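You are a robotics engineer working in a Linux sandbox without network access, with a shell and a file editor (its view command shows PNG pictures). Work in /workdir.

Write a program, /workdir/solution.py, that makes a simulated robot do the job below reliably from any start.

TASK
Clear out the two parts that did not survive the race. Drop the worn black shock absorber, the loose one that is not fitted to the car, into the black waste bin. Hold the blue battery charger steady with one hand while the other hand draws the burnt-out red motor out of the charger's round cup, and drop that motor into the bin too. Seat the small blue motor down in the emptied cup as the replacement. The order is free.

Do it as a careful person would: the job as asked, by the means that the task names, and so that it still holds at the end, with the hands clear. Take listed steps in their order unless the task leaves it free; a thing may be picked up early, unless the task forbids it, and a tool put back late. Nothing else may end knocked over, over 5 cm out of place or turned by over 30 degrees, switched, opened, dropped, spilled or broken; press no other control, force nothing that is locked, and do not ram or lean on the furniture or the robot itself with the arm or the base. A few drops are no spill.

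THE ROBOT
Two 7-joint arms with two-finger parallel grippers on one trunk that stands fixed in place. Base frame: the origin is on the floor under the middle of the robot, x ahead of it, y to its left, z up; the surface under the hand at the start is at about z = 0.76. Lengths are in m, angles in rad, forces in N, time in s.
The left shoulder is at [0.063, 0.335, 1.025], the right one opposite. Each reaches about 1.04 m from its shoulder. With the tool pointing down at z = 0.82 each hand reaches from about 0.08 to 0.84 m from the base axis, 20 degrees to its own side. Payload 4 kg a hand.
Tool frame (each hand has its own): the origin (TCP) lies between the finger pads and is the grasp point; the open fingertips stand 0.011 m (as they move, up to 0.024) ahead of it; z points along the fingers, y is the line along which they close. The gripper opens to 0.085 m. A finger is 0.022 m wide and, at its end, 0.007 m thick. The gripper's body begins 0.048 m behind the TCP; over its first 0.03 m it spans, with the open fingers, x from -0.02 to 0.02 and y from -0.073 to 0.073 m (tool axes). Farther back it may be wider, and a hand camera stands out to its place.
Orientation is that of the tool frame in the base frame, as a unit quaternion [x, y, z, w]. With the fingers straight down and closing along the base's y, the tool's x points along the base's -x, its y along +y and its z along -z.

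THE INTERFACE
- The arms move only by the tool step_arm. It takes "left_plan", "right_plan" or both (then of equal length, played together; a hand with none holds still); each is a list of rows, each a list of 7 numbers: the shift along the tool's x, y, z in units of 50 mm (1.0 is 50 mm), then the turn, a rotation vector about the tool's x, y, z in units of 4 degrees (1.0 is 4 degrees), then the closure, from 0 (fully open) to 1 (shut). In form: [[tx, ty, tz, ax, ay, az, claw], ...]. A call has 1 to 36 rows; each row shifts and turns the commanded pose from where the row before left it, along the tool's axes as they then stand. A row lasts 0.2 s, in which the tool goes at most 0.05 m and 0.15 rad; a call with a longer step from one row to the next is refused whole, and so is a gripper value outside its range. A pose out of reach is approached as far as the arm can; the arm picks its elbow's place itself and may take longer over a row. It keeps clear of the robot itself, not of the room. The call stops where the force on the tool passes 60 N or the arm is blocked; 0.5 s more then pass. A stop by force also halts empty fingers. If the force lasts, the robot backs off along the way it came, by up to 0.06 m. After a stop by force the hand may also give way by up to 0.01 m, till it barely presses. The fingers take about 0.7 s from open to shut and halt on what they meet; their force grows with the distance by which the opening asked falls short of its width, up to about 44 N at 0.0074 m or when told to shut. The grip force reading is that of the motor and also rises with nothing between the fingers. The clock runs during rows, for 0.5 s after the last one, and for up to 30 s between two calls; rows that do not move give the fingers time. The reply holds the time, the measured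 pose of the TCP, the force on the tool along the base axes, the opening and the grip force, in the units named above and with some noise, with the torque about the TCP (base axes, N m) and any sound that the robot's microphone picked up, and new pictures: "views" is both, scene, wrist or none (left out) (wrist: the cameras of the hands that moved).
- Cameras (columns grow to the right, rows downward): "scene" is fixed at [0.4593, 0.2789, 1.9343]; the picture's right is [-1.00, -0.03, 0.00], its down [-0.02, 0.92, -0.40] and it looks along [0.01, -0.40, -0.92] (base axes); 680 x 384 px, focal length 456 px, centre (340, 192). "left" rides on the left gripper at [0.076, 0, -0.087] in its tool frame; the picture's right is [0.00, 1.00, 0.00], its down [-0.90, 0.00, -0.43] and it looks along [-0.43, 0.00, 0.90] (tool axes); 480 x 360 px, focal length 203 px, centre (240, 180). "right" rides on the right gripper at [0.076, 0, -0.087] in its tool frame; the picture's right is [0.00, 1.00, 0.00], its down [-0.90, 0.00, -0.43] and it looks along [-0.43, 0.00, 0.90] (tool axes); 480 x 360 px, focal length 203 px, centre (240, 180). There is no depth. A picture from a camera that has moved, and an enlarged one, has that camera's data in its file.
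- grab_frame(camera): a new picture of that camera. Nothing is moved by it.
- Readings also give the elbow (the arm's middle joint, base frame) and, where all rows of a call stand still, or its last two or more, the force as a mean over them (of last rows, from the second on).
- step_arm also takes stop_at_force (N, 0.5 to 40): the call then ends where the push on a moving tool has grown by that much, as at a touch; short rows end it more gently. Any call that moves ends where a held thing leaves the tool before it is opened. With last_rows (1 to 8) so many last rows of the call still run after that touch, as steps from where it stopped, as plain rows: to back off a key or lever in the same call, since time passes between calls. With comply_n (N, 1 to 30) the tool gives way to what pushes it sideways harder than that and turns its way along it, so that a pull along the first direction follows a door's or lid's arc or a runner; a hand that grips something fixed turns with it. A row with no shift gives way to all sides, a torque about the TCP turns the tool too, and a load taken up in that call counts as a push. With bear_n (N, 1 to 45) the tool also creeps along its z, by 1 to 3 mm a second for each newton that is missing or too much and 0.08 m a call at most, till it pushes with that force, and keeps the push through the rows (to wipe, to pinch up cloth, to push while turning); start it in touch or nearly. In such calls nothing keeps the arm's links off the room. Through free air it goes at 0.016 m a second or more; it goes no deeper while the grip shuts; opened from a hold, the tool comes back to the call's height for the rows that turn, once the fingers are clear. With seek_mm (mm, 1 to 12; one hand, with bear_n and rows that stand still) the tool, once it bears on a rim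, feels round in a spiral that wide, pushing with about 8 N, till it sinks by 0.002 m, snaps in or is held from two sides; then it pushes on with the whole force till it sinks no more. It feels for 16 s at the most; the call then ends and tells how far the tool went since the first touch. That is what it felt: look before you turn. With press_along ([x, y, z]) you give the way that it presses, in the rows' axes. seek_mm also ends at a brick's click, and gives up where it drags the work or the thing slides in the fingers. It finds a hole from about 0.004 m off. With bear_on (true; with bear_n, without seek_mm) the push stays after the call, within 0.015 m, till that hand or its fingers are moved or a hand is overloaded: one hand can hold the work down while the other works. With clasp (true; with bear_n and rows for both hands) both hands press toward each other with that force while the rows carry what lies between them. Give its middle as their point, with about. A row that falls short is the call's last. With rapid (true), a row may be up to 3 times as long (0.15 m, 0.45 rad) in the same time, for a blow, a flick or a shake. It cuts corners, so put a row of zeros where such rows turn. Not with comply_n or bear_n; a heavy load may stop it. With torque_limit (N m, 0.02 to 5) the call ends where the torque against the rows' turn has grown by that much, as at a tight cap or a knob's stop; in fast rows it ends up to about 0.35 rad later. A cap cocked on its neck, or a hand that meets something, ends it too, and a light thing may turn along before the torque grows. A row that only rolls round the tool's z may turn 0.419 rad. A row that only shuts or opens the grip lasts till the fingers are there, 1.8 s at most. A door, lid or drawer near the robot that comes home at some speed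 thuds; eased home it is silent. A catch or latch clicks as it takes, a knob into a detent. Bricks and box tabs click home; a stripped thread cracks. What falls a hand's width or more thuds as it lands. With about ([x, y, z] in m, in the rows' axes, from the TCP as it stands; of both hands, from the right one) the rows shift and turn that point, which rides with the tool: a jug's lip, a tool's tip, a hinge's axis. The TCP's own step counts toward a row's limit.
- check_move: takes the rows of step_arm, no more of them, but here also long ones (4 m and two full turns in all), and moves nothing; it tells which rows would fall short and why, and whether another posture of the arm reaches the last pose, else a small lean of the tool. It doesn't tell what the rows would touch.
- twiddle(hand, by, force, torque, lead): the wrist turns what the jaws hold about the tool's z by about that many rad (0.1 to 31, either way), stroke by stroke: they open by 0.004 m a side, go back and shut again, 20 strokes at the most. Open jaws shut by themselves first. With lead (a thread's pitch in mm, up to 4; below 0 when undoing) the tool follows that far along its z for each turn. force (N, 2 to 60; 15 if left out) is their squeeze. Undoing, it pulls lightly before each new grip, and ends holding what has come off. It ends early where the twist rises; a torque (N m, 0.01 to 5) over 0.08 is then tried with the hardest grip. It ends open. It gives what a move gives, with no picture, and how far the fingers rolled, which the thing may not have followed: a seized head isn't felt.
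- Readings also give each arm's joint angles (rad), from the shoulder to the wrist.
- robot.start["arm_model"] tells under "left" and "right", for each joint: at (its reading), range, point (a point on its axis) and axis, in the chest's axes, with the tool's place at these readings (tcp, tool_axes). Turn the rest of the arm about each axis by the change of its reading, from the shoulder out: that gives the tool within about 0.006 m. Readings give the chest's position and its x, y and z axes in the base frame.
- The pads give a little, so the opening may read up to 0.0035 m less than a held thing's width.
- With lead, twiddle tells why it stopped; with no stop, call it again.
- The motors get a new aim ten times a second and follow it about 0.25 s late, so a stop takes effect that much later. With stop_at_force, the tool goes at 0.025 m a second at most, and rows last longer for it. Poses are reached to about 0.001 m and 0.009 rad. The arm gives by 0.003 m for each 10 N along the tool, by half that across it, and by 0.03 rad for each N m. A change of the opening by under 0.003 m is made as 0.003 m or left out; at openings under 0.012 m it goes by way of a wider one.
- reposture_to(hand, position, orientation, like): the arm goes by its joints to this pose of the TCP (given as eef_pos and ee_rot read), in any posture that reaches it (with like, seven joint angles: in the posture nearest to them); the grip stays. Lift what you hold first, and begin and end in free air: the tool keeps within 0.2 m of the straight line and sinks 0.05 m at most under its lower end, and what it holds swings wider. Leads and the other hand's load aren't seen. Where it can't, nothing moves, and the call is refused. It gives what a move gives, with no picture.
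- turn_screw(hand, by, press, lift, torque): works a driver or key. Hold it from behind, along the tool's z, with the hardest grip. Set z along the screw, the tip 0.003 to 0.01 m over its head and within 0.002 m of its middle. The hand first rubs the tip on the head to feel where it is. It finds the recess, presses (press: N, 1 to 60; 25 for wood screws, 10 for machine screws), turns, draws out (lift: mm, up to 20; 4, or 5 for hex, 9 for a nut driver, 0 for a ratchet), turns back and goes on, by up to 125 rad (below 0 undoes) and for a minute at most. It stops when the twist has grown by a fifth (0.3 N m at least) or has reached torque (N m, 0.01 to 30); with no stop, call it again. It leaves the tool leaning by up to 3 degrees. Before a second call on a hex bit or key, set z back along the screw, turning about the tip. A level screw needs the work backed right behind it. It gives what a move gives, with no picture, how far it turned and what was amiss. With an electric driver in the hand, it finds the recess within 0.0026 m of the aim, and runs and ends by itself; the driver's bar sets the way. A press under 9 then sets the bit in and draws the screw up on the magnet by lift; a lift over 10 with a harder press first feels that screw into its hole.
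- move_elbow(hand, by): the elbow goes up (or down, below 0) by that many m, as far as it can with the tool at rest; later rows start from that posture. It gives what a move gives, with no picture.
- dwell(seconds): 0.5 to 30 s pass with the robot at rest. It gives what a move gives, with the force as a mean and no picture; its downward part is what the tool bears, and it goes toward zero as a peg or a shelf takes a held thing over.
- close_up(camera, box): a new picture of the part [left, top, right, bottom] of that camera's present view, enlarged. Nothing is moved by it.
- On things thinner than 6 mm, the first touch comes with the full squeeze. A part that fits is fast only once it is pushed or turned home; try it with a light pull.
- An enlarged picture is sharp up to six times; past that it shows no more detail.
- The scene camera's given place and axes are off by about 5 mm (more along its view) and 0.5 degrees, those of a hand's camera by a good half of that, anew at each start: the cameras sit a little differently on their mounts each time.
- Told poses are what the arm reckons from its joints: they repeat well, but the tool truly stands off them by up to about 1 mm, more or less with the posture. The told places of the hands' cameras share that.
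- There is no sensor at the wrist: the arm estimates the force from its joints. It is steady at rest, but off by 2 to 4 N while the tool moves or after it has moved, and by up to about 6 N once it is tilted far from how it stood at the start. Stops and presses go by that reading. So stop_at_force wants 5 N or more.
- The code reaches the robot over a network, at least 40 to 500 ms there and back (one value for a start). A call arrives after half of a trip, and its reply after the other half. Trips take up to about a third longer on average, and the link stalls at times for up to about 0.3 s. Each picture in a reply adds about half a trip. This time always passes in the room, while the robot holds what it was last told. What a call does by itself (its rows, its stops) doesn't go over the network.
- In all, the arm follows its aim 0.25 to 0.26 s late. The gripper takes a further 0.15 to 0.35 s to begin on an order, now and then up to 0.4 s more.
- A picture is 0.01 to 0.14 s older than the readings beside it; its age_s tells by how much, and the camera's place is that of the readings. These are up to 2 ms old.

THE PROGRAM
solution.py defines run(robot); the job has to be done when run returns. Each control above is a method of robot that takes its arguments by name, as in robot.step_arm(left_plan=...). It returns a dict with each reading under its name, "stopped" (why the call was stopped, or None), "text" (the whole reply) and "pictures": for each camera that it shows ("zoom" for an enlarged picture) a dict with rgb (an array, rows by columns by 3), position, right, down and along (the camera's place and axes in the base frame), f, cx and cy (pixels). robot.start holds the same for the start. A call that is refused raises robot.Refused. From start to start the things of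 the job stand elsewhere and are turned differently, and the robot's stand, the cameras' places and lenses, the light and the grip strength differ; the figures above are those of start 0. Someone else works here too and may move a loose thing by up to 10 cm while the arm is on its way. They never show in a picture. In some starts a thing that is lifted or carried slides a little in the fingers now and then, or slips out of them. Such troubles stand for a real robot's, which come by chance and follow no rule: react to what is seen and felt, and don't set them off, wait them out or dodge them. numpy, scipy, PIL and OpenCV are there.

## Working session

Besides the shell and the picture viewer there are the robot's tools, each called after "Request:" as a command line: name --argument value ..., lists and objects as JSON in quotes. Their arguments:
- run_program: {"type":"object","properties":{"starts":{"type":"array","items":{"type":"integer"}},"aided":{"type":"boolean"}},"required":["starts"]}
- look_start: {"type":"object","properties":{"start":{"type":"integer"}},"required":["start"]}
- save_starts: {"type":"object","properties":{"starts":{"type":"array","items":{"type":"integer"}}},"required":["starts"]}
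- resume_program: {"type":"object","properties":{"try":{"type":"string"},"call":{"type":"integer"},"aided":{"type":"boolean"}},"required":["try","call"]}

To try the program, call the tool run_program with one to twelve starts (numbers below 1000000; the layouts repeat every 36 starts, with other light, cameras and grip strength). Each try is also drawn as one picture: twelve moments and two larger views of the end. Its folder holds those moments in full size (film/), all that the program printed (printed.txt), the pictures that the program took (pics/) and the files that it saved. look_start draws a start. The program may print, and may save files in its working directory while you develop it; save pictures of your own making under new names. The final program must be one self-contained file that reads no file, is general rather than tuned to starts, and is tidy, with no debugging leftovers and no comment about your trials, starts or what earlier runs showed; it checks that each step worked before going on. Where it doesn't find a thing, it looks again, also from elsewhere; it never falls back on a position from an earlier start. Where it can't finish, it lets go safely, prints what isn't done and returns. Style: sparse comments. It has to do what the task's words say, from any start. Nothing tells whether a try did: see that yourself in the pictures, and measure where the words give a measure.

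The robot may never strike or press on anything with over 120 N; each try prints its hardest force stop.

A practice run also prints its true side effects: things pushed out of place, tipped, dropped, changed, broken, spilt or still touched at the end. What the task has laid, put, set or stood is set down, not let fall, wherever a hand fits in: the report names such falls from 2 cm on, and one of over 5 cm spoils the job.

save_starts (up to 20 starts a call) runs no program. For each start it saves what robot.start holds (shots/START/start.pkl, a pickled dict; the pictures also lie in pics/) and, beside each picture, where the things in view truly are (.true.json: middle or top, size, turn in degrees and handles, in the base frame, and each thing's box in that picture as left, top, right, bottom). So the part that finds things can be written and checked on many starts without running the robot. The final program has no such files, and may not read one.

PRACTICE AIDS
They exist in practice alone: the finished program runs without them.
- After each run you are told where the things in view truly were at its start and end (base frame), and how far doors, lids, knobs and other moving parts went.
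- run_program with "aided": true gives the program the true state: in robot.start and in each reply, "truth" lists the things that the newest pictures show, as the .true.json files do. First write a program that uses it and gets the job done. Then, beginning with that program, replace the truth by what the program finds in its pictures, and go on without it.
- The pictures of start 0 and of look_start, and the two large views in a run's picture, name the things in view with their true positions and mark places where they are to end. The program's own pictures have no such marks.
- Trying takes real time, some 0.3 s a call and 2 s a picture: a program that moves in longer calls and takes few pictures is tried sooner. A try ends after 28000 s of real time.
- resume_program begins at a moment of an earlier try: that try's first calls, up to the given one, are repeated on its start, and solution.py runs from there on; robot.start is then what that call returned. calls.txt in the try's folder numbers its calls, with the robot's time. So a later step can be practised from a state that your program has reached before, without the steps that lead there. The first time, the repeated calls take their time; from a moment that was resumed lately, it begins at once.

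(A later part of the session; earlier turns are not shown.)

```bash
cd /workdir && ls -la . dev runs | head -100 && cat dev/build.sh && wc -l dev/p*.py
```

```text
.:
total 124
drwxr-xr-x  8 agent agent  4096 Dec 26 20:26 .
drwxr-xr-x 22 root  root   4096 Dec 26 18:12 ..
drwxr-xr-x  3 agent agent  4096 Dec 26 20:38 dev
drwxr-xr-x  2 agent agent  4096 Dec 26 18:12 pics
drwxr-xr-x 33 agent agent  4096 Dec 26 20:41 runs
drwxr-xr-x 42 agent agent  4096 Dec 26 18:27 shots
-rw-r--r--  1 agent agent 90130 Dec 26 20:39 solution.py
drwxr-xr-x  3 agent agent  4096 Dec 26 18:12 start0
drwxr-xr-x  2 agent agent  4096 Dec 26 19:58 v

dev:
total 332
drwxr-xr-x 3 agent agent  4096 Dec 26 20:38 .
drwxr-xr-x 8 agent agent  4096 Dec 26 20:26 ..
-rw-r--r-- 1 agent agent  4935 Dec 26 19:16 aided.py
-rw-r--r-- 1 agent agent   202 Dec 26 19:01 allfake.sh
-rw-r--r-- 1 agent agent  2505 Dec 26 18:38 base0.py
-rwxr-xr-x 1 agent agent   158 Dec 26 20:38 brief.sh
-rwxr-xr-x 1 agent agent   308 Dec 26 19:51 build.sh
-rw-r--r-- 1 agent agent  3765 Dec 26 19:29 c1.py
-rw-r--r-- 1 agent agent 88900 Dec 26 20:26 clean.py
-rw-r--r-- 1 agent agent   304 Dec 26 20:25 ed.py
-rw-r--r-- 1 agent agent  3550 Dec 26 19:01 fake.py
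-rw-r--r-- 1 agent agent  2356 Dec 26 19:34 geo.py
-rw-r--r-- 1 agent agent  1192 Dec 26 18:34 gr.py
-rw-r--r-- 1 agent agent  5506 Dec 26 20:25 harness.py
-rw-r--r-- 1 agent agent  2527 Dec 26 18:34 kin0.py
-rw-r--r-- 1 agent agent   221 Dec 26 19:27 logs.py
-rw-r--r-- 1 agent agent   775 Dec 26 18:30 mont.py
drwxr-xr-x 2 agent agent  4096 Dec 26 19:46 old
-rw-r--r-- 1 agent agent 13624 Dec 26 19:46 p1_model.py
-rw-r--r-- 1 agent agent 11161 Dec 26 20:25 p2_pilot.py
-rw-r--r-- 1 agent agent 18085 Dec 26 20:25 p3_vision.py
-rw-r--r-- 1 agent agent 15889 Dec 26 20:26 p3b_sight.py
-rw-r--r-- 1 agent agent 30141 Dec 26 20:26 p4_job.py
-rw-r--r-- 1 agent agent   593 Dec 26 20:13 q1.py
-rw-r--r-- 1 agent agent  2820 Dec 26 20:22 q2.py
-rw-r--r-- 1 agent agent  1063 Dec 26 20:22 q3.py
-rw-r--r-- 1 agent agent  1593 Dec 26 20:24 q4.py
-rw-r--r-- 1 agent agent  1621 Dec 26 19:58 rl.py
-rw-r--r-- 1 agent agent  1087 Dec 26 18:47 t1.py
-rw-r--r-- 1 agent agent   241 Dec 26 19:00 t2.py
-rw-r--r-- 1 agent agent  2476 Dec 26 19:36 vt.py
-rw-r--r-- 1 agent agent   924 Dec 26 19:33 vt1.py
-rw-r--r-- 1 agent agent   862 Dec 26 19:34 vt2.py
-rw-r--r-- 1 agent agent   598 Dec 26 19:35 vt3.py
-rw-r--r-- 1 agent agent   686 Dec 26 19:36 vt4.py
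-rw-r--r-- 1 agent agent   832 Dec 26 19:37 vt5.py
-rw-r--r-- 1 agent agent  1324 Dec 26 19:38 vt6.py
-rw-r--r-- 1 agent agent  2681 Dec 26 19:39 vt7.py
-rw-r--r-- 1 agent agent  1256 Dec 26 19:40 vt8.py
-rw-r--r-- 1 agent agent  2924 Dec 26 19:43 vt9.py
-rw-r--r-- 1 agent agent  2636 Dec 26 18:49 x1.py

runs:
total 132
drwxr-xr-x 33 agent agent 4096 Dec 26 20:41 .
drwxr-xr-x  8 agent agent 4096 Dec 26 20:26 ..
drwxr-xr-x  4 agent agent 4096 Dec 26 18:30 003_start0
drwxr-xr-x  4 agent agent 4096 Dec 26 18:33 004_start0
drwxr-xr-x  4 agent agent 4096 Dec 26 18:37 005_start0
drwxr-xr-x  4 agent agent 4096 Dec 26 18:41 006_start0
drwxr-xr-x  4 agent agent 4096 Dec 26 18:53 007_start0
drwxr-xr-x  4 agent agent 4096 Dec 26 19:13 008_start0
drwxr-xr-x  4 agent agent 4096 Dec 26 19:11 008_start1
drwxr-xr-x  4 agent agent 4096 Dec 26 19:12 008_start5
drwxr-xr-x  4 agent agent 4096 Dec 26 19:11 008_start8
drwxr-xr-x  4 agent agent 4096 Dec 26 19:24 009_start10
drwxr-xr-x  4 agent agent 4096 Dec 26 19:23 009_start11
drwxr-xr-x  4 agent agent 4096 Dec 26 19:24 009_start2
drwxr-xr-x  4 agent agent 4096 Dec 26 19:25 009_start3
drwxr-xr-x  4 agent agent 4096 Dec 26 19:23 009_start4
drwxr-xr-x  4 agent agent 4096 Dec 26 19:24 009_start6
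drwxr-xr-x  4 agent agent 4096 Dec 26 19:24 009_start7
drwxr-xr-x  4 agent agent 4096 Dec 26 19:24 009_start9
drwxr-xr-x  4 agent agent 4096 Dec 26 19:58 010_start0
drwxr-xr-x  4 agent agent 4096 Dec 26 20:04 011_start11
drwxr-xr-x  4 agent agent 4096 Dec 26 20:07 011_start12
drwxr-xr-x  4 agent agent 4096 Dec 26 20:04 011_start13
drwxr-xr-x  4 agent agent 4096 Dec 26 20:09 011_start14
drwxr-xr-x  4 agent agent 4096 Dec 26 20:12 011_start3
drwxr-xr-x  4 agent agent 4096 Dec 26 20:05 011_start4
drwxr-xr-x  4 agent agent 4096 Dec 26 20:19 012_start4
drwxr-xr-x  4 agent agent 4096 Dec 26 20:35 013_start11
drwxr-xr-x  4 agent agent 4096 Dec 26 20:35 013_start13
drwxr-xr-x  4 agent agent 4096 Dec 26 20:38 013_start15
drwxr-xr-x  4 agent agent 4096 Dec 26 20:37 013_start3
drwxr-xr-x  4 agent agent 4096 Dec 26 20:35 013_start4
drwxr-xr-x  4 agent agent 4096 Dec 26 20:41 014_start15
#!/bin/bash
cd /workdir
cat dev/p1_model.py dev/p2_pilot.py dev/p3_vision.py dev/p3b_sight.py dev/p4_job.py > dev/clean.py
if [ "$1" = final ]; then cp dev/clean.py solution.py; else cat dev/clean.py dev/harness.py > solution.py; fi
python -m py_compile solution.py && wc -l dev/clean.py; rm -rf __pycache__
  284 dev/p1_model.py
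  224 dev/p2_pilot.py
  321 dev/p3_vision.py
  287 dev/p3b_sight.py
  587 dev/p4_job.py
 1703 total
```

```bash
cd /workdir && cat dev/p4_job.py
```

```text
STAND_OFF, LIFT = 0.075, 0.06


def tip_drop(rotation, width):
    """How far the lowest corner of the fingertips lies under the TCP."""
    return (-rotation[..., 2, 2] * tip_reach(width) + 0.011 * np.abs(rotation[..., 2, 0])
            + (width / 2 + 0.005) * np.abs(rotation[..., 2, 1]))


def camera_under(rotation):
    return rotation[:, 2, 0] < -0.1


def motor_grips(pose):
    """Tool poses that grip the can near its top, and the style of each: its tilt, roll and depth on the motor."""
    base, axis = pose[0], pose[1][:, 2]
    side = unit(np.cross(UP, axis)) if axis[2] < 0.99 else np.array([0.0, 1, 0])
    styles = np.transpose(grid(np.radians(np.arange(0, 161, 5)), [0, np.pi], [0.013, 0.006]))
    azimuth, style = grid(np.radians(np.arange(-180, 180, 10)), np.arange(len(styles)))
    tilt, roll, depth = styles[style].T
    rotation = np.array([np.cross(side, axis), side, axis]).T @ leaning(azimuth, tilt, roll)
    position = base + axis * 0.0395 - rotation[:, :, 2] * (tip_reach(2 * MOTOR_RADIUS) - depth)[:, None]
    floor = base[2] - MOTOR_RADIUS * np.hypot(*axis[:2])
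    keep = (rotation[:, 2, 2] < 0.1) & (position[:, 2] - tip_drop(rotation, 2 * MOTOR_RADIUS) > floor + 0.001)
    keep &= (depth > 0.01) | (tilt > 0.5)
    return position[keep], rotation[keep], style[keep], 100 * (depth[keep] - 0.013)


def shock_grips(pose):
    """Tool poses that grip the shock absorber across its body, and the merit of each."""
    middle, axis = pose[0], pose[1][:, 2]
    skew, tilt, roll, along, over = grid(np.radians(np.arange(-55, 56, 5)), np.radians(np.arange(-65, 66, 5)),
                                         [0, np.pi], [-0.004, 0.002], [0.0015, 0.0055])
    rotation = leaning(np.arctan2(axis[1], axis[0]) + skew, tilt, roll)
    position = middle + axis * along[:, None] - rotation[:, :, 2] * (tip_reach(2 * SHOCK_RADIUS) - 0.005)
    position[:, 2] = middle[2] - SHOCK_RADIUS + over + tip_drop(rotation, 2 * SHOCK_RADIUS)
    return position, rotation, -3 * skew ** 2 - 0.8 * np.abs(tilt) - 400 * over - 0.3 * camera_under(rotation)


def end_grips(name, pose):
    """Tool poses that grip a lying thing by its two ends, and the merit of each."""
    axis = pose[1][:, 2]
    middle, depth = (pose[0], 0.003) if name == "shock" else (pose[0] + axis * MOTOR_SHAFT / 2, 0.01)
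    tilt, roll, aside = grid(np.radians(np.arange(-70, 71, 5)), [0, np.pi], [-0.007, -0.003, 0.003, 0.007])
    across = np.arctan2(axis[1], axis[0]) + np.pi / 2
    rotation = leaning(across + 0 * tilt, tilt, roll)
    position = middle + heading(across) * aside[:, None] - rotation[:, :, 2] * (tip_reach(0.06) - 0.005)
    position[:, 2] = middle[2] - depth + tip_drop(rotation, 0.06)
    return position, rotation, -2 - np.abs(tilt) - 50 * np.abs(aside) - 0.3 * camera_under(rotation)


class Reach:
    """One way for a hand to come to a pose along its fingers."""

    def __init__(self, hand, index, position, rotation, width, trail, merit):
        self.hand, self.index, self.position, self.rotation = hand, index, position, rotation
        self.width, self.trail, self.merit = width, trail, merit
        self.ready = position - rotation[:, 2] * STAND_OFF


class Handler:
    """Takes, carries and sets down things, one at a time."""

    def __init__(self, robot):
        self.pilot = Pilot(robot)
        self.sight = Sight(self.pilot)
        self.hand = self.held = self.grasp = self.rest = None
        self.failed = []

    def reaches(self, hand, position, rotation, width, merit, solids, lift=0.0, most=40):
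        """The best ways to these poses, with the postures from the stand-off point on."""
        pilot, arm = self.pilot, self.pilot.arms[hand]
        balls = hand_balls(width)
        centres = position[:, None] + balls[:, :3] @ rotation.transpose(0, 2, 1)
        fits = np.flatnonzero((distance_to(solids, centres) - balls[:, 3] - balls[:, 4]).min(1) > 0)
        q, index = arm.postures(position[fits], rotation[fits], (-1.0, -0.5, 0.0, 0.5, 1.0))
        good = arm.slack(q) > 0.12
        q, index = q[good], fits[index[good]]
        if not len(q):
            return []
        wide = balls[balls[:, 3] > 0.01]
        room = pilot.clearance(hand, q, solids, wide)
        score = (merit[index] + 40 * np.minimum(room, 0.03) + 2 * np.minimum(arm.slack(q), 0.45)
                 - 0.12 * np.linalg.norm(q - pilot.joints(hand), axis=1) - 0.1 * q[:, 2] ** 2)
        for reach in [reach for reach in self.failed if reach.hand == hand]:
            score -= 2 * ((np.linalg.norm(position[index] - reach.position, axis=1) < 0.02)
                          & ((rotation[index] * reach.rotation).sum((1, 2)) > 2.85))
        best = [k for k in np.argsort(-score) if room[k] > 0][:12 * most]
        if not best:
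            return []
        q, index, score = q[best], index[best], score[best]
        p, r, shares = position[index], rotation[index], np.linspace(0.2, 1, 5)
        back, good = arm.follow(q, *between(p, r, p - r[:, :, 2] * STAND_OFF, r, shares))
        good &= (pilot.clearance(hand, back, solids, balls).min(1) > 0) & (arm.slack(back).min(1) > 0.08)
        trail = np.concatenate([back[:, ::-1], q[:, None]], 1)
        if lift:
            up, free = arm.follow(q, *between(p, r, p + UP * lift, r, shares))
            good &= free & (pilot.clearance(hand, up, solids, wide).min(1) > 0) & (arm.slack(up).min(1) > 0.05)
            trail = np.concatenate([trail, up], 1)
        picks = np.flatnonzero(good)
        picks = picks[np.sort(np.unique(index[picks], return_index=True)[1])][:most]
        return [Reach(hand, index[k], p[k], r[k], width, trail[k], score[k]) for k in picks]

    def is_at(self, reach):
        p, r = self.pilot.aim[reach.hand]
        return np.linalg.norm(p - reach.ready) < 0.04 and (r * reach.rotation).sum() > 2.85

    def come_to(self, reach):
        pilot, hand = self.pilot, reach.hand
        if abs(pilot.width(hand) - reach.width) > 0.003:
            pilot.grip(hand, reach.width)
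        if not self.is_at(reach) or np.abs(pilot.joints(hand) - reach.trail[0]).max() > 0.15:
            pilot.travel(hand, reach.trail[0], self.sight.solids(), reach.trail[1:])
        pilot.glide(hand, [(reach.ready, reach.rotation)])

    def close_in(self, name, plan):
        """Goes to the stand-off point of the best reach, looks from there and plans anew until the plan holds."""
        looker = None
        for _ in range(8):
            self.sight.need(name)
            reaches = looker and plan((looker,)) or plan(HANDS)
            if not reaches:
                raise NoWay(f"no hand can get at the {NAMES[name]}")
            reach = max(reaches, key=lambda r: r.merit + 0.5 * self.is_at(r))
            holds = reach.hand == looker and self.is_at(reach)
            try:
                self.come_to(reach)
            except NoWay:
                self.failed.append(reach)
                looker = None
                continue
            if holds:
                return reach
            looker = reach.hand
            self.sight.inspect(name, looker)
        raise Trouble(f"the hand does not get to the {NAMES[name]}")

    def pinch(self, name, reach, thinnest, thickest):
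        """Goes in, watching that the thing stays where it is, and grips; or else backs out."""
        pilot, hand = self.pilot, reach.hand
        for way_left in (0.04, 0.0):
            goal = reach.position - reach.rotation[:, 2] * way_left
            if self.sight.has_moved(name, hand):
                pilot.glide(hand, [(reach.ready, reach.rotation)])
                self.sight.inspect(name, hand)
                raise Upset(f"the {NAMES[name]} was moved")
            pilot.glide(hand, [(goal, reach.rotation)], 0.02, stop_at_force=9)
            if np.linalg.norm(pilot.pose(hand)[0] - goal) > 0.005:
                break
        else:
            if thinnest < pilot.grip(hand, 0) < thickest:
                return
        self.failed.append(reach)
        self.back_out(reach)
        raise Trouble(f"the grip missed the {NAMES[name]}")

    def back_out(self, reach):
        pilot, hand = self.pilot, reach.hand
        pilot.grip(hand, reach.width)
        p, r = pilot.aim[hand]
        for _ in range(2):
            if not pilot.glide(hand, [(p - r[:, 2] * STAND_OFF, r)], 0.02):
                break

    def take(self, name, reach):
        pilot, hand = self.pilot, reach.hand
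        by_ends = abs(reach.rotation[:, 1] @ self.sight.known[name][1][:, 2]) > 0.9
        self.pinch(name, reach, *((0.035, 0.07) if by_ends else (0.009, 0.025) if name == "shock" else (0.031, 0.039)))
        (p, r), (base, turned) = pilot.aim[hand], self.sight.known.pop(name)
        base, turned = (base - p) @ r, r.T @ turned
        if not by_ends:
            # The fingers draw the thing to their middle and square to them.
            base[1], turned = 0, Rotation.align_vectors([turned[:, 2] * [1, 0, 1]], [turned[:, 2]])[0].as_matrix() @ turned
        self.hand, self.held, self.rest = hand, name, r @ turned
        self.set_grasp((base, turned))
        self.check_hold(pilot.shift(hand, UP * LIFT, 0.012))

    def opening(self):
        return min(max(self.pilot.width(self.hand) + 0.016, 0.04), OPEN)

    def set_grasp(self, grasp):
        """Notes the held thing's pose in the tool frame."""
        along, radius = ((-0.024, 0, 0.024), 0.01) if self.held == "shock" else ((0.012, 0.035), 0.021)
        self.grasp = grasp
        self.pilot.load[self.hand] = np.array([[*(grasp[0] + grasp[1][:, 2] * s), radius, 0.002] for s in along])

    def let_go(self):
        self.pilot.load[self.hand] = np.empty((0, 5))
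        self.hand = self.held = None

    def check_hold(self, stopped=None):
        pilot, hand, name = self.pilot, self.hand, self.held
        if stopped:
            pilot.stay(hand, 4)
        if pilot.width(hand) < 0.0015:
            self.let_go()
            self.sight.lost[name] = pilot.pose(hand)[0]
            pilot.call("dwell", seconds=2)
            raise Upset(f"the {NAMES[name]} slipped out of the fingers")
        if stopped:
            raise Trouble(f"the {hand} arm was stopped: {stopped}")

    def fall_risk(self, points):
        """Cost per metre of carrying the thing here: a fall is worse from high up, on other things or near an edge."""
        sight = self.sight
        spots = np.concatenate([points[..., :2], 0 * points[..., :1] + 0.79], -1)
        crowded = ramp(distance_to([solid for solid in sight.solids(("bin",)) if solid[7] > 0.78], spots), 0.09, 0.02)
        crowded = np.maximum(crowded, ~within(TABLE, local(sight.known["bench"], points), -0.1))
        risk = 0.5 + (points[..., 2] - TABLE_Z) * (6 + 30 * crowded)
        if self.held == "blue":
            return risk + 50 * (sight.in_bin(points, -0.03) & (points[..., 2] > BIN_TOP))
        return np.where(sight.in_bin(points, 0.025), 0.5, risk)

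    def carry(self, position, rotation, merit):
        """Carries the held thing to one of the tool poses, low and over open bench where it can. Returns which."""
        pilot, hand, solids = self.pilot, self.hand, self.sight.solids()
        arm, random = pilot.arms[hand], pilot.random
        q, index = arm.postures(position, rotation, (-1.0, -0.5, 0.0, 0.5, 1.0))
        room = pilot.clearance(hand, q, solids) if len(q) else np.empty(0)
        good = (room > 0) & (arm.slack(q) > 0.12)
        if not good.any():
            raise NoWay(f"the {hand} hand cannot bring the {NAMES[self.held]} there")
        score = (merit[index] + 30 * np.minimum(room, 0.03) + 2 * np.minimum(arm.slack(q), 0.4))[good]
        q, index = q[good], index[good]
        p0, r0 = pilot.aim[hand]
        twist = Rotation.from_matrix(r0.T @ rotation[index]).as_rotvec()
        odds = np.exp(2 * (score - 0.5 * np.linalg.norm(twist, axis=1)))
        count = 500
        pick = random.choice(len(q), count, p=odds / odds.sum())
        p3, r3 = position[index[pick]], rotation[index[pick]]
        spread = 0.3 * np.linalg.norm((p3 - p0)[:, :2], axis=1, keepdims=True)
        p1 = p0 + (p3 - p0) * random.uniform(0, 0.9, (count, 1))
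        p1[:, :2] += random.normal(size=(count, 2)) * spread * random.uniform(0, 1, (count, 1))
        p1[:, 2] = p0[2] + random.exponential(0.03, count)
        p2 = p1.copy()
        p2[:, 2] = np.maximum(p1[:, 2], p3[:, 2])
        shares = np.sort(random.uniform(0, 1, (count, 2)))
        r1, r2 = (r0 @ Rotation.from_rotvec(twist[pick] * shares[:, k, None]).as_matrix() for k in (0, 1))
        stations = [(np.tile(p0, (count, 1)), np.tile(r0, (count, 1, 1))), (p1, r1), (p2, r2), (p3, r3)]
        legs = [between(*a, *b, np.arange(1, 15) / 14) for a, b in itertools.pairwise(stations)]
        path, turned = (np.concatenate(part, 1) for part in zip(*legs))
        trail, good = arm.follow(np.tile(pilot.joints(hand), (count, 1)), path, turned)
        room = pilot.clearance(hand, trail, solids)
        travelled = np.linalg.norm(path - p0, axis=2)
        good &= (room > np.minimum(pilot.clearance(hand, pilot.joints(hand), solids) - 0.002 + 0.2 * travelled, 0)).all(1)
        good &= arm.slack(trail[:, 3:]).min(1) > 0.06
        steps = np.linalg.norm(np.diff(path, axis=1), axis=2)
        worth = (merit[index[pick]] + 2 * np.minimum(arm.slack(trail[:, -1]), 0.4) + 20 * np.minimum(room[:, -1], 0.03)
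                 + 40 * np.minimum(room + 0.3 * np.maximum(0, 0.1 - travelled), 0.025).min(1)
                 - (steps * self.fall_risk(path[:, 1:])).sum(1) - 0.2 * np.linalg.norm(twist[pick], axis=1))
        if good.any():
            k = np.flatnonzero(good)[np.argmax(worth[good])]
            pilot.make_way(other(hand), trail[k], solids)
            self.check_hold()
            self.check_hold(pilot.glide(hand, [(p[k], r[k]) for p, r in stations[1:]], 0.035))
            return index[pick[k]]
        k = np.argmax(score - 0.2 * np.linalg.norm(q - pilot.joints(hand), axis=1))
        try:
            pilot.travel(hand, q[k], solids)
        except Trouble:
            pilot.stay(hand, 4)
            raise
        finally:
            self.check_hold()
        return index[k]

    def hover(self, position, rotation, merit):
        """Carries the held thing to just over one of these poses of its own. Returns the hand's way down to it."""
        turned = rotation @ self.grasp[1].T
        ways = self.reaches(self.hand, position - turned @ self.grasp[0], turned, self.opening(), merit,
                            self.sight.solids(), LIFT, 72)
        if not ways:
            raise NoWay(f"the {self.hand} hand cannot set the {NAMES[self.held]} down there")
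        return ways[self.carry(*(np.array(part) for part in zip(*((w.position + UP * LIFT, w.rotation, w.merit) for w in ways))))]

    def release(self, way):
        """Opens the fingers round the thing where it stands, and backs out."""
        (p, r), name = self.pilot.pose(self.hand), self.held
        self.sight.note(name, (p + r @ self.grasp[0], r @ self.grasp[1]))
        self.let_go()
< truncated lines 283-286 >
... else pointing at the robot."""
        sight, pilot = self.sight, self.pilot
        spots = np.transpose(grid(np.arange(0.3, 0.85, 0.03), np.arange(-0.45, 0.46, 0.03), [0.79]))
        levels = np.array([[sight.ground(spot + off) for off in 0.05 * heading(np.arange(8) * np.pi / 4)] for spot in spots])
        room = distance_to([solid for solid in sight.solids() if solid[7] > 0.775]
                           + [post(xy, 0.005, 0.8) for xy in sight.cords], spots)
        good = (np.ptp(levels, axis=1) == 0) & (room > 0.05) & within(TABLE, local(sight.known["bench"], spots), -0.1)
        worth = (15 * np.minimum(room, 0.12) - 4 * np.linalg.norm(spots[:, :2] - [0.55, 0], axis=1)
                 - 2 * np.linalg.norm(spots - pilot.aim[self.hand][0], axis=1))
        best = [k for k in np.argsort(-worth) if good[k]][:60:2]
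        rests = [(np.eye(3), 0.0, 2.0)] if self.held != "shock" else []
        if self.rest[2, 2] < 0.3:
            rests.append((self.rest, SHOCK_RADIUS if self.held == "shock" else MOTOR_RADIUS, 0.0))
        spot, yaw, rest = grid(np.array(best, int), np.radians(np.arange(0, 360, 15)), np.arange(len(rests)))
        rotation, height, bonus = (np.array(part)[rest] for part in zip(*rests))
        rotation = turn(UP, yaw) @ rotation
        way = self.hover(np.c_[spots[spot, :2], levels[spot, 0] + height], rotation, worth[spot] + bonus - rotation[:, 0, 2])
        pilot.shift(self.hand, -UP * (LIFT + 0.006), 0.015, stop_at_force=6)
        self.check_hold()
        self.release(way)


class Job(Handler):
    """The task's three steps."""

    def drop_poses(self):
        azimuth, tilt, roll, inward = grid(np.radians(np.arange(-180, 180, 15)), np.radians(np.arange(0, 91, 15)),
                                           [0, np.pi], [0, 0.025, 0.05])
        position = np.r_[self.sight.known["bin"][0][:2], BIN_TOP + 0.07] - heading(azimuth) * inward[:, None]
        return position, leaning(azimuth, tilt, roll), -25 * inward - 3 * np.maximum(tilt - 0.15, 0)

    def bin_merit(self, hand):
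        """How well this hand gets over the bin; minus infinity if it does not."""
        position, rotation, merit = self.drop_poses()
        q, index = self.pilot.arms[hand].postures(position, rotation, (0.0,))
        if not len(q):
            return -np.inf
        good = (self.pilot.arms[hand].slack(q) > 0.15) & (self.pilot.clearance(hand, q, self.sight.solids(), both=False) > 0.005)
        return 0.5 * merit[index[good]].max(initial=-np.inf)

    def lower_into_bin(self):
        """Goes as deep into the bin as the hand has room, for a short fall."""
        pilot, hand, pose = self.pilot, self.hand, self.sight.known["bin"]
        (p, r), arm = pilot.aim[hand], pilot.arms[hand]
        lowest = 0.95 if self.held == "shock" else 0.85
        dx, dy, z = grid(np.arange(-0.04, 0.041, 0.01), np.arange(-0.04, 0.041, 0.01), np.arange(lowest, p[2], 0.02))
        goals = np.c_[pose[0][0] + dx, pose[0][1] + dy, z]
        trail, good = arm.follow(np.tile(pilot.joints(hand), (len(z), 1)), *between(p, r, goals, r, np.arange(1, 11) / 10))
        solids = self.sight.solids(("bin",)) + bin_wall_solids(pose)
        room = np.minimum(pilot.clearance(hand, trail, solids, both=True).min(1),
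                          pilot.clearance(hand, trail, solids, hand_balls(self.opening())).min(1))
        good &= (room > 0) & (arm.slack(trail).min(1) > 0.05)
        if good.any():
            cost = z + 1.2 * np.hypot(dx, dy) - 5 * np.minimum(room, 0.012)
            self.check_hold(pilot.glide(hand, [(goals[good][np.argmin(cost[good])], r)]))

    def throw_away(self):
        pilot, sight, hand = self.pilot, self.sight, self.hand
        sight.check_from_afar("bin")
        for _ in range(4):
            self.carry(*self.drop_poses())
            sight.inspect("bin", hand)
            if sight.in_bin(pilot.pose(hand)[0], 0.055):
                break
        else:
            raise Trouble("the hand does not get over the bin")
        above = pilot.aim[hand]
        try:
            self.lower_into_bin()
            pilot.grip(hand, self.opening())
            self.let_go()
            pilot.stay(hand, 2)
        finally:
            pilot.glide(hand, [above])
        if pilot.grip(hand, 0) > 0.003:
            raise Trouble("something is still between the fingers")

    def grip_reaches(self, name, hand, styles=None, most=40):
        """Ways to grip a loose thing; styles, if given, holds the merit of each usable style of grip on a motor."""
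        pose, found = self.sight.known[name], []
        if name == "shock":
            (position, rotation, merit), widths = shock_grips(pose), {0.036: 0, 0.046: 0, 0.056: 0}
        else:
            (position, rotation, style, merit), widths = motor_grips(pose), {0.06: 0, 0.048: -0.6}
            merit = merit - 1.2 * np.abs(np.arccos(np.clip(-rotation[:, 2, 2], -1, 1)) - 0.35) - 0.3 * camera_under(rotation)
            if styles is not None:
                merit = merit + [styles.get(s, -np.inf) for s in style]
                position, rotation, merit = (part[np.isfinite(merit)] for part in (position, rotation, merit))
        for width, cost in widths.items():
            found += self.reaches(hand, position, rotation, width, merit + cost, self.sight.solids(), LIFT, most)
            if found and name != "shock":
                break
        if not found and styles is None and abs(pose[1][2, 2]) < 0.2:
            position, rotation, merit = end_grips(name, pose)
            found = self.reaches(hand, position, rotation, OPEN, merit, self.sight.solids(), LIFT, most)
        return found

    def waste_reaches(self, name, hands, most=20):
        found = []
        for hand in hands:
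            merit = self.bin_merit(hand)
            for reach in self.grip_reaches(name, hand, most=most) if np.isfinite(merit) else []:
                reach.merit += merit
                found.append(reach)
        return found

    def pick_up(self, name, plan):
        """Takes a loose thing by one of the planned grips; if there is none, it is first moved to a better place."""
        try:
            reach = self.close_in(name, plan)
        except NoWay:
            self.take(name, self.close_in(name, lambda hands: [r for hand in hands for r in self.grip_reaches(name, hand)]))
            self.put_down()
            reach = self.close_in(name, plan)
        self.take(name, reach)

    def hold_reaches(self, hand):
        """Pinches on the walls of the charger's battery tray, with the fingertips just over its deck."""
        charger = self.sight.known["charger"]
        spots = [(-0.0735, 0.038, np.pi / 2), (0.0735, 0.04, np.pi / 2)]
        spots += [(x, y, 0.0) for x in (-0.052, -0.025, 0.0, 0.03) for y in (0.0665, 0.0095)]
        spot, tilt, roll = grid(np.arange(len(spots)), np.radians(np.arange(-65, 66, 5)), [0, np.pi])
        spots = np.array(spots)[spot]
        rotation = leaning(yaw_of(charger) + spots[:, 2], tilt, roll)
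        position = np.c_[placed(charger, spots[:, :2]), DECK_Z + 0.002 + tip_drop(rotation, 0)]
        position[:, :2] -= rotation[:, :2, 2] * (tip_reach(0) - 0.004)
        merit = -np.abs(tilt) - 0.3 * camera_under(rotation) + 6 * np.linalg.norm(spots[:, :2] - CUP, axis=1)
        return self.reaches(hand, position, rotation, 0.022, merit, self.sight.solids(), most=60)

    def paired_holds(self, hands):
        """Holds on the charger that leave the other hand room to draw the red motor."""
        self.sight.need("red")
        pilot, found = self.pilot, []
        for hand in hands:
            draws = self.grip_reaches("red", other(hand), most=150)
            if not draws:
                continue
            merits = np.array([draw.merit for draw in draws]) + max(self.bin_merit(other(hand)), -5)
            trails = np.vstack([draw.trail[[0, 5, -1]] for draw in draws])
            centres, radii, _ = pilot.arms[other(hand)].body(trails, hand_balls(0.06))
            for hold in self.hold_reaches(hand):
                body, body_radii, _ = pilot.arms[hand].body(hold.trail[-1], hand_balls(0.003))
                gap = gap_between(centres, radii, body[0], body_radii).reshape(-1, 3).min(1)
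                if gap.max() > 0.022:
                    hold.merit += (merits + 40 * np.minimum(gap, 0.06))[gap > 0.022].max()
                    found.append(hold)
        return found

    def draw_red(self):
        pilot = self.pilot
        hold = self.close_in("charger", self.paired_holds)
        self.pinch("charger", hold, 0.001, 0.008)
        try:
            pilot.bear(hold.hand, 14, bear_on=True)
            pilot.busy = hold.hand
            self.take("red", self.close_in("red", lambda _: self.grip_reaches("red", other(hold.hand))))
        except NoWay:
            self.failed.append(hold)
            raise
        finally:
            pilot.busy = None
            self.back_out(hold)

    def discard(self, name):
        sight = self.sight
        last = sight.lost.get(name)
        if last is not None and sight.in_bin(last, 0.035) and last[2] > 0.84:
            del sight.lost[name]
            return
        sight.need(name)
        if sight.in_bin(sight.known[name][0], 0.02):
            del sight.known[name]
            return
        if name == "red" and np.linalg.norm(sight.known[name][0] - sight.cup()) < 0.025:
            self.draw_red()
        else:
            self.pick_up(name, lambda hands: self.waste_reaches(name, hands))
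        self.throw_away()

    def blue_reaches(self, hands):
        """Grips on the blue motor with which the hand also gets down to the cup."""
        position, rotation, style, merit = motor_grips(upright(*self.sight.cup()))
        merit -= 3 * np.maximum(np.arccos(np.clip(-rotation[:, 2, 2], -1, 1)) - 0.6, 0)
        found = []
        for hand in hands:
            seats = self.reaches(hand, position, rotation, 0.052, merit, self.sight.solids(("blue",)), LIFT, 2000)
            styles = {style[seat.index]: 0.5 * seat.merit for seat in reversed(seats)}
            found += self.grip_reaches("blue", hand, styles)
        return found

    def lower_into_cup(self):
        """Lines the held motor up with the cup by sight and lowers it by feel. True if it got to the cup's floor."""
        pilot, sight, hand = self.pilot, self.sight, self.hand

        def over_cup(height):
            r = pilot.aim[hand][1]
            r = pointing(r @ self.grasp[1][:, 2]).T @ r
            return sight.cup() + UP * height - r @ self.grasp[0], r

        def is_down():
            p, r = pilot.pose(hand)
            return (p + r @ self.grasp[0])[2] < CUP_FLOOR_Z + 0.007

        view = sight.look(hand)
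        self.set_grasp(sight.in_hand(hand, "blue", self.grasp, view))
        if view.likeness("charger", sight.known["charger"])[1] < 0.25 or not sight.detect("charger", hand, view):
            sight.check_from_afar("charger")
        if np.linalg.norm(over_cup(LIFT)[0] - pilot.aim[hand][0]) > 0.025:
            return False
        self.check_hold(pilot.glide(hand, [over_cup(0.035), over_cup(0.026)], 0.015))
        pilot.shift(hand, -UP * 0.036, 0.01, stop_at_force=8)
        if not is_down():
            pilot.bear(hand, 10, seek_mm=7)
        self.check_hold()
        if is_down():
            return True
        self.check_hold(pilot.glide(hand, [(pilot.aim[hand][0] + UP * 0.02, pilot.aim[hand][1]), over_cup(LIFT)], 0.015))
        return False

    def seat_blue(self):
        sight = self.sight
        sight.need("blue")
        if not sight.in_cup("blue"):
            if sight.known["blue"][1][2, 2] < 0.9:
                sight.search("charger")  # a sideways grip hides the cup from the hand's camera later on
            self.pick_up("blue", self.blue_reaches)
            yaws = np.radians(np.arange(0, 360, 5))
            for _ in range(4):
                way = self.hover(np.tile(sight.cup(), (len(yaws), 1)), turn(UP, yaws), 0 * yaws)
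                if self.lower_into_cup():
                    break
                self.failed.append(way)
            else:
                raise Trouble("the blue motor does not go into the cup")
            self.release(way)
            view = sight.look(way.hand)
            sight.detect("charger", way.hand, view)
            if not sight.detect("blue", way.hand, view):
                sight.search("blue")
        if not sight.in_cup("blue"):
            raise Trouble("the blue motor is not down in the cup")

    def cup_is_free(self):
        sight = self.sight
        place = sight.known["red"][0] if "red" in sight.known else sight.lost.get("red")
        return place is None or np.linalg.norm((place - sight.cup())[:2]) > 0.06

    def free_hands(self):
        """Sets down what is still held; failing that, lowers it till it touches something."""
        try:
            if self.held:
                self.put_down()
        except Trouble:
            if self.held:
                hand, name = self.hand, self.held
                self.pilot.shift(hand, -UP * 0.35, 0.02, stop_at_force=6)
                self.pilot.grip(hand, 0.06)
                self.let_go()
                self.sight.lost[name] = self.pilot.pose(hand)[0] * [1, 1, 0]
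                self.pilot.shift(hand, UP * 0.1)

    def work(self, undone):
        """Does the steps in undone, which maps each to the reason why it is not done yet."""
        sight = self.sight
        sight.orient()
        sight.need("charger", "blue")
        sight.note("red", upright(*sight.cup()))
        queue, setbacks = list(undone), dict.fromkeys(undone, 0.0)
        while queue:
            name = queue.pop(0)
            try:
                if name != "blue":
                    self.discard(name)
                elif self.cup_is_free():
                    self.seat_blue()
                else:
                    raise Trouble("the cup is not empty")
                del undone[name]
            except Trouble as trouble:
                undone[name] = str(trouble)
                self.free_hands()
                if isinstance(trouble, NoWay) and not sight.in_cup(name):
                    sight.forget(name)
                setbacks[name] += {Upset: 0.5, Missing: 2}.get(type(trouble), 1)
                if setbacks[name] < 4:
                    queue.insert(0 if isinstance(trouble, Upset) else len(queue), name)


def run(robot):
    job = Job(robot)
    undone = dict.fromkeys(("shock", "red", "blue"), "it was not begun")
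    try:
        job.work(undone)
        for hand in HANDS:
            if job.pilot.pose(hand)[0][2] < 1.15:
                job.pilot.park(hand, job.sight.solids())
    except Trouble as trouble:
        print(f"Stopped: {trouble}.")
    for name, reason in undone.items():
        print(f"Not done: the {NAMES[name]} is not in the {'cup' if name == 'blue' else 'bin'} ({reason}).")
    if not undone:
        print("Done: the shock absorber and the red motor are in the bin, and the blue motor is in the cup.")
```

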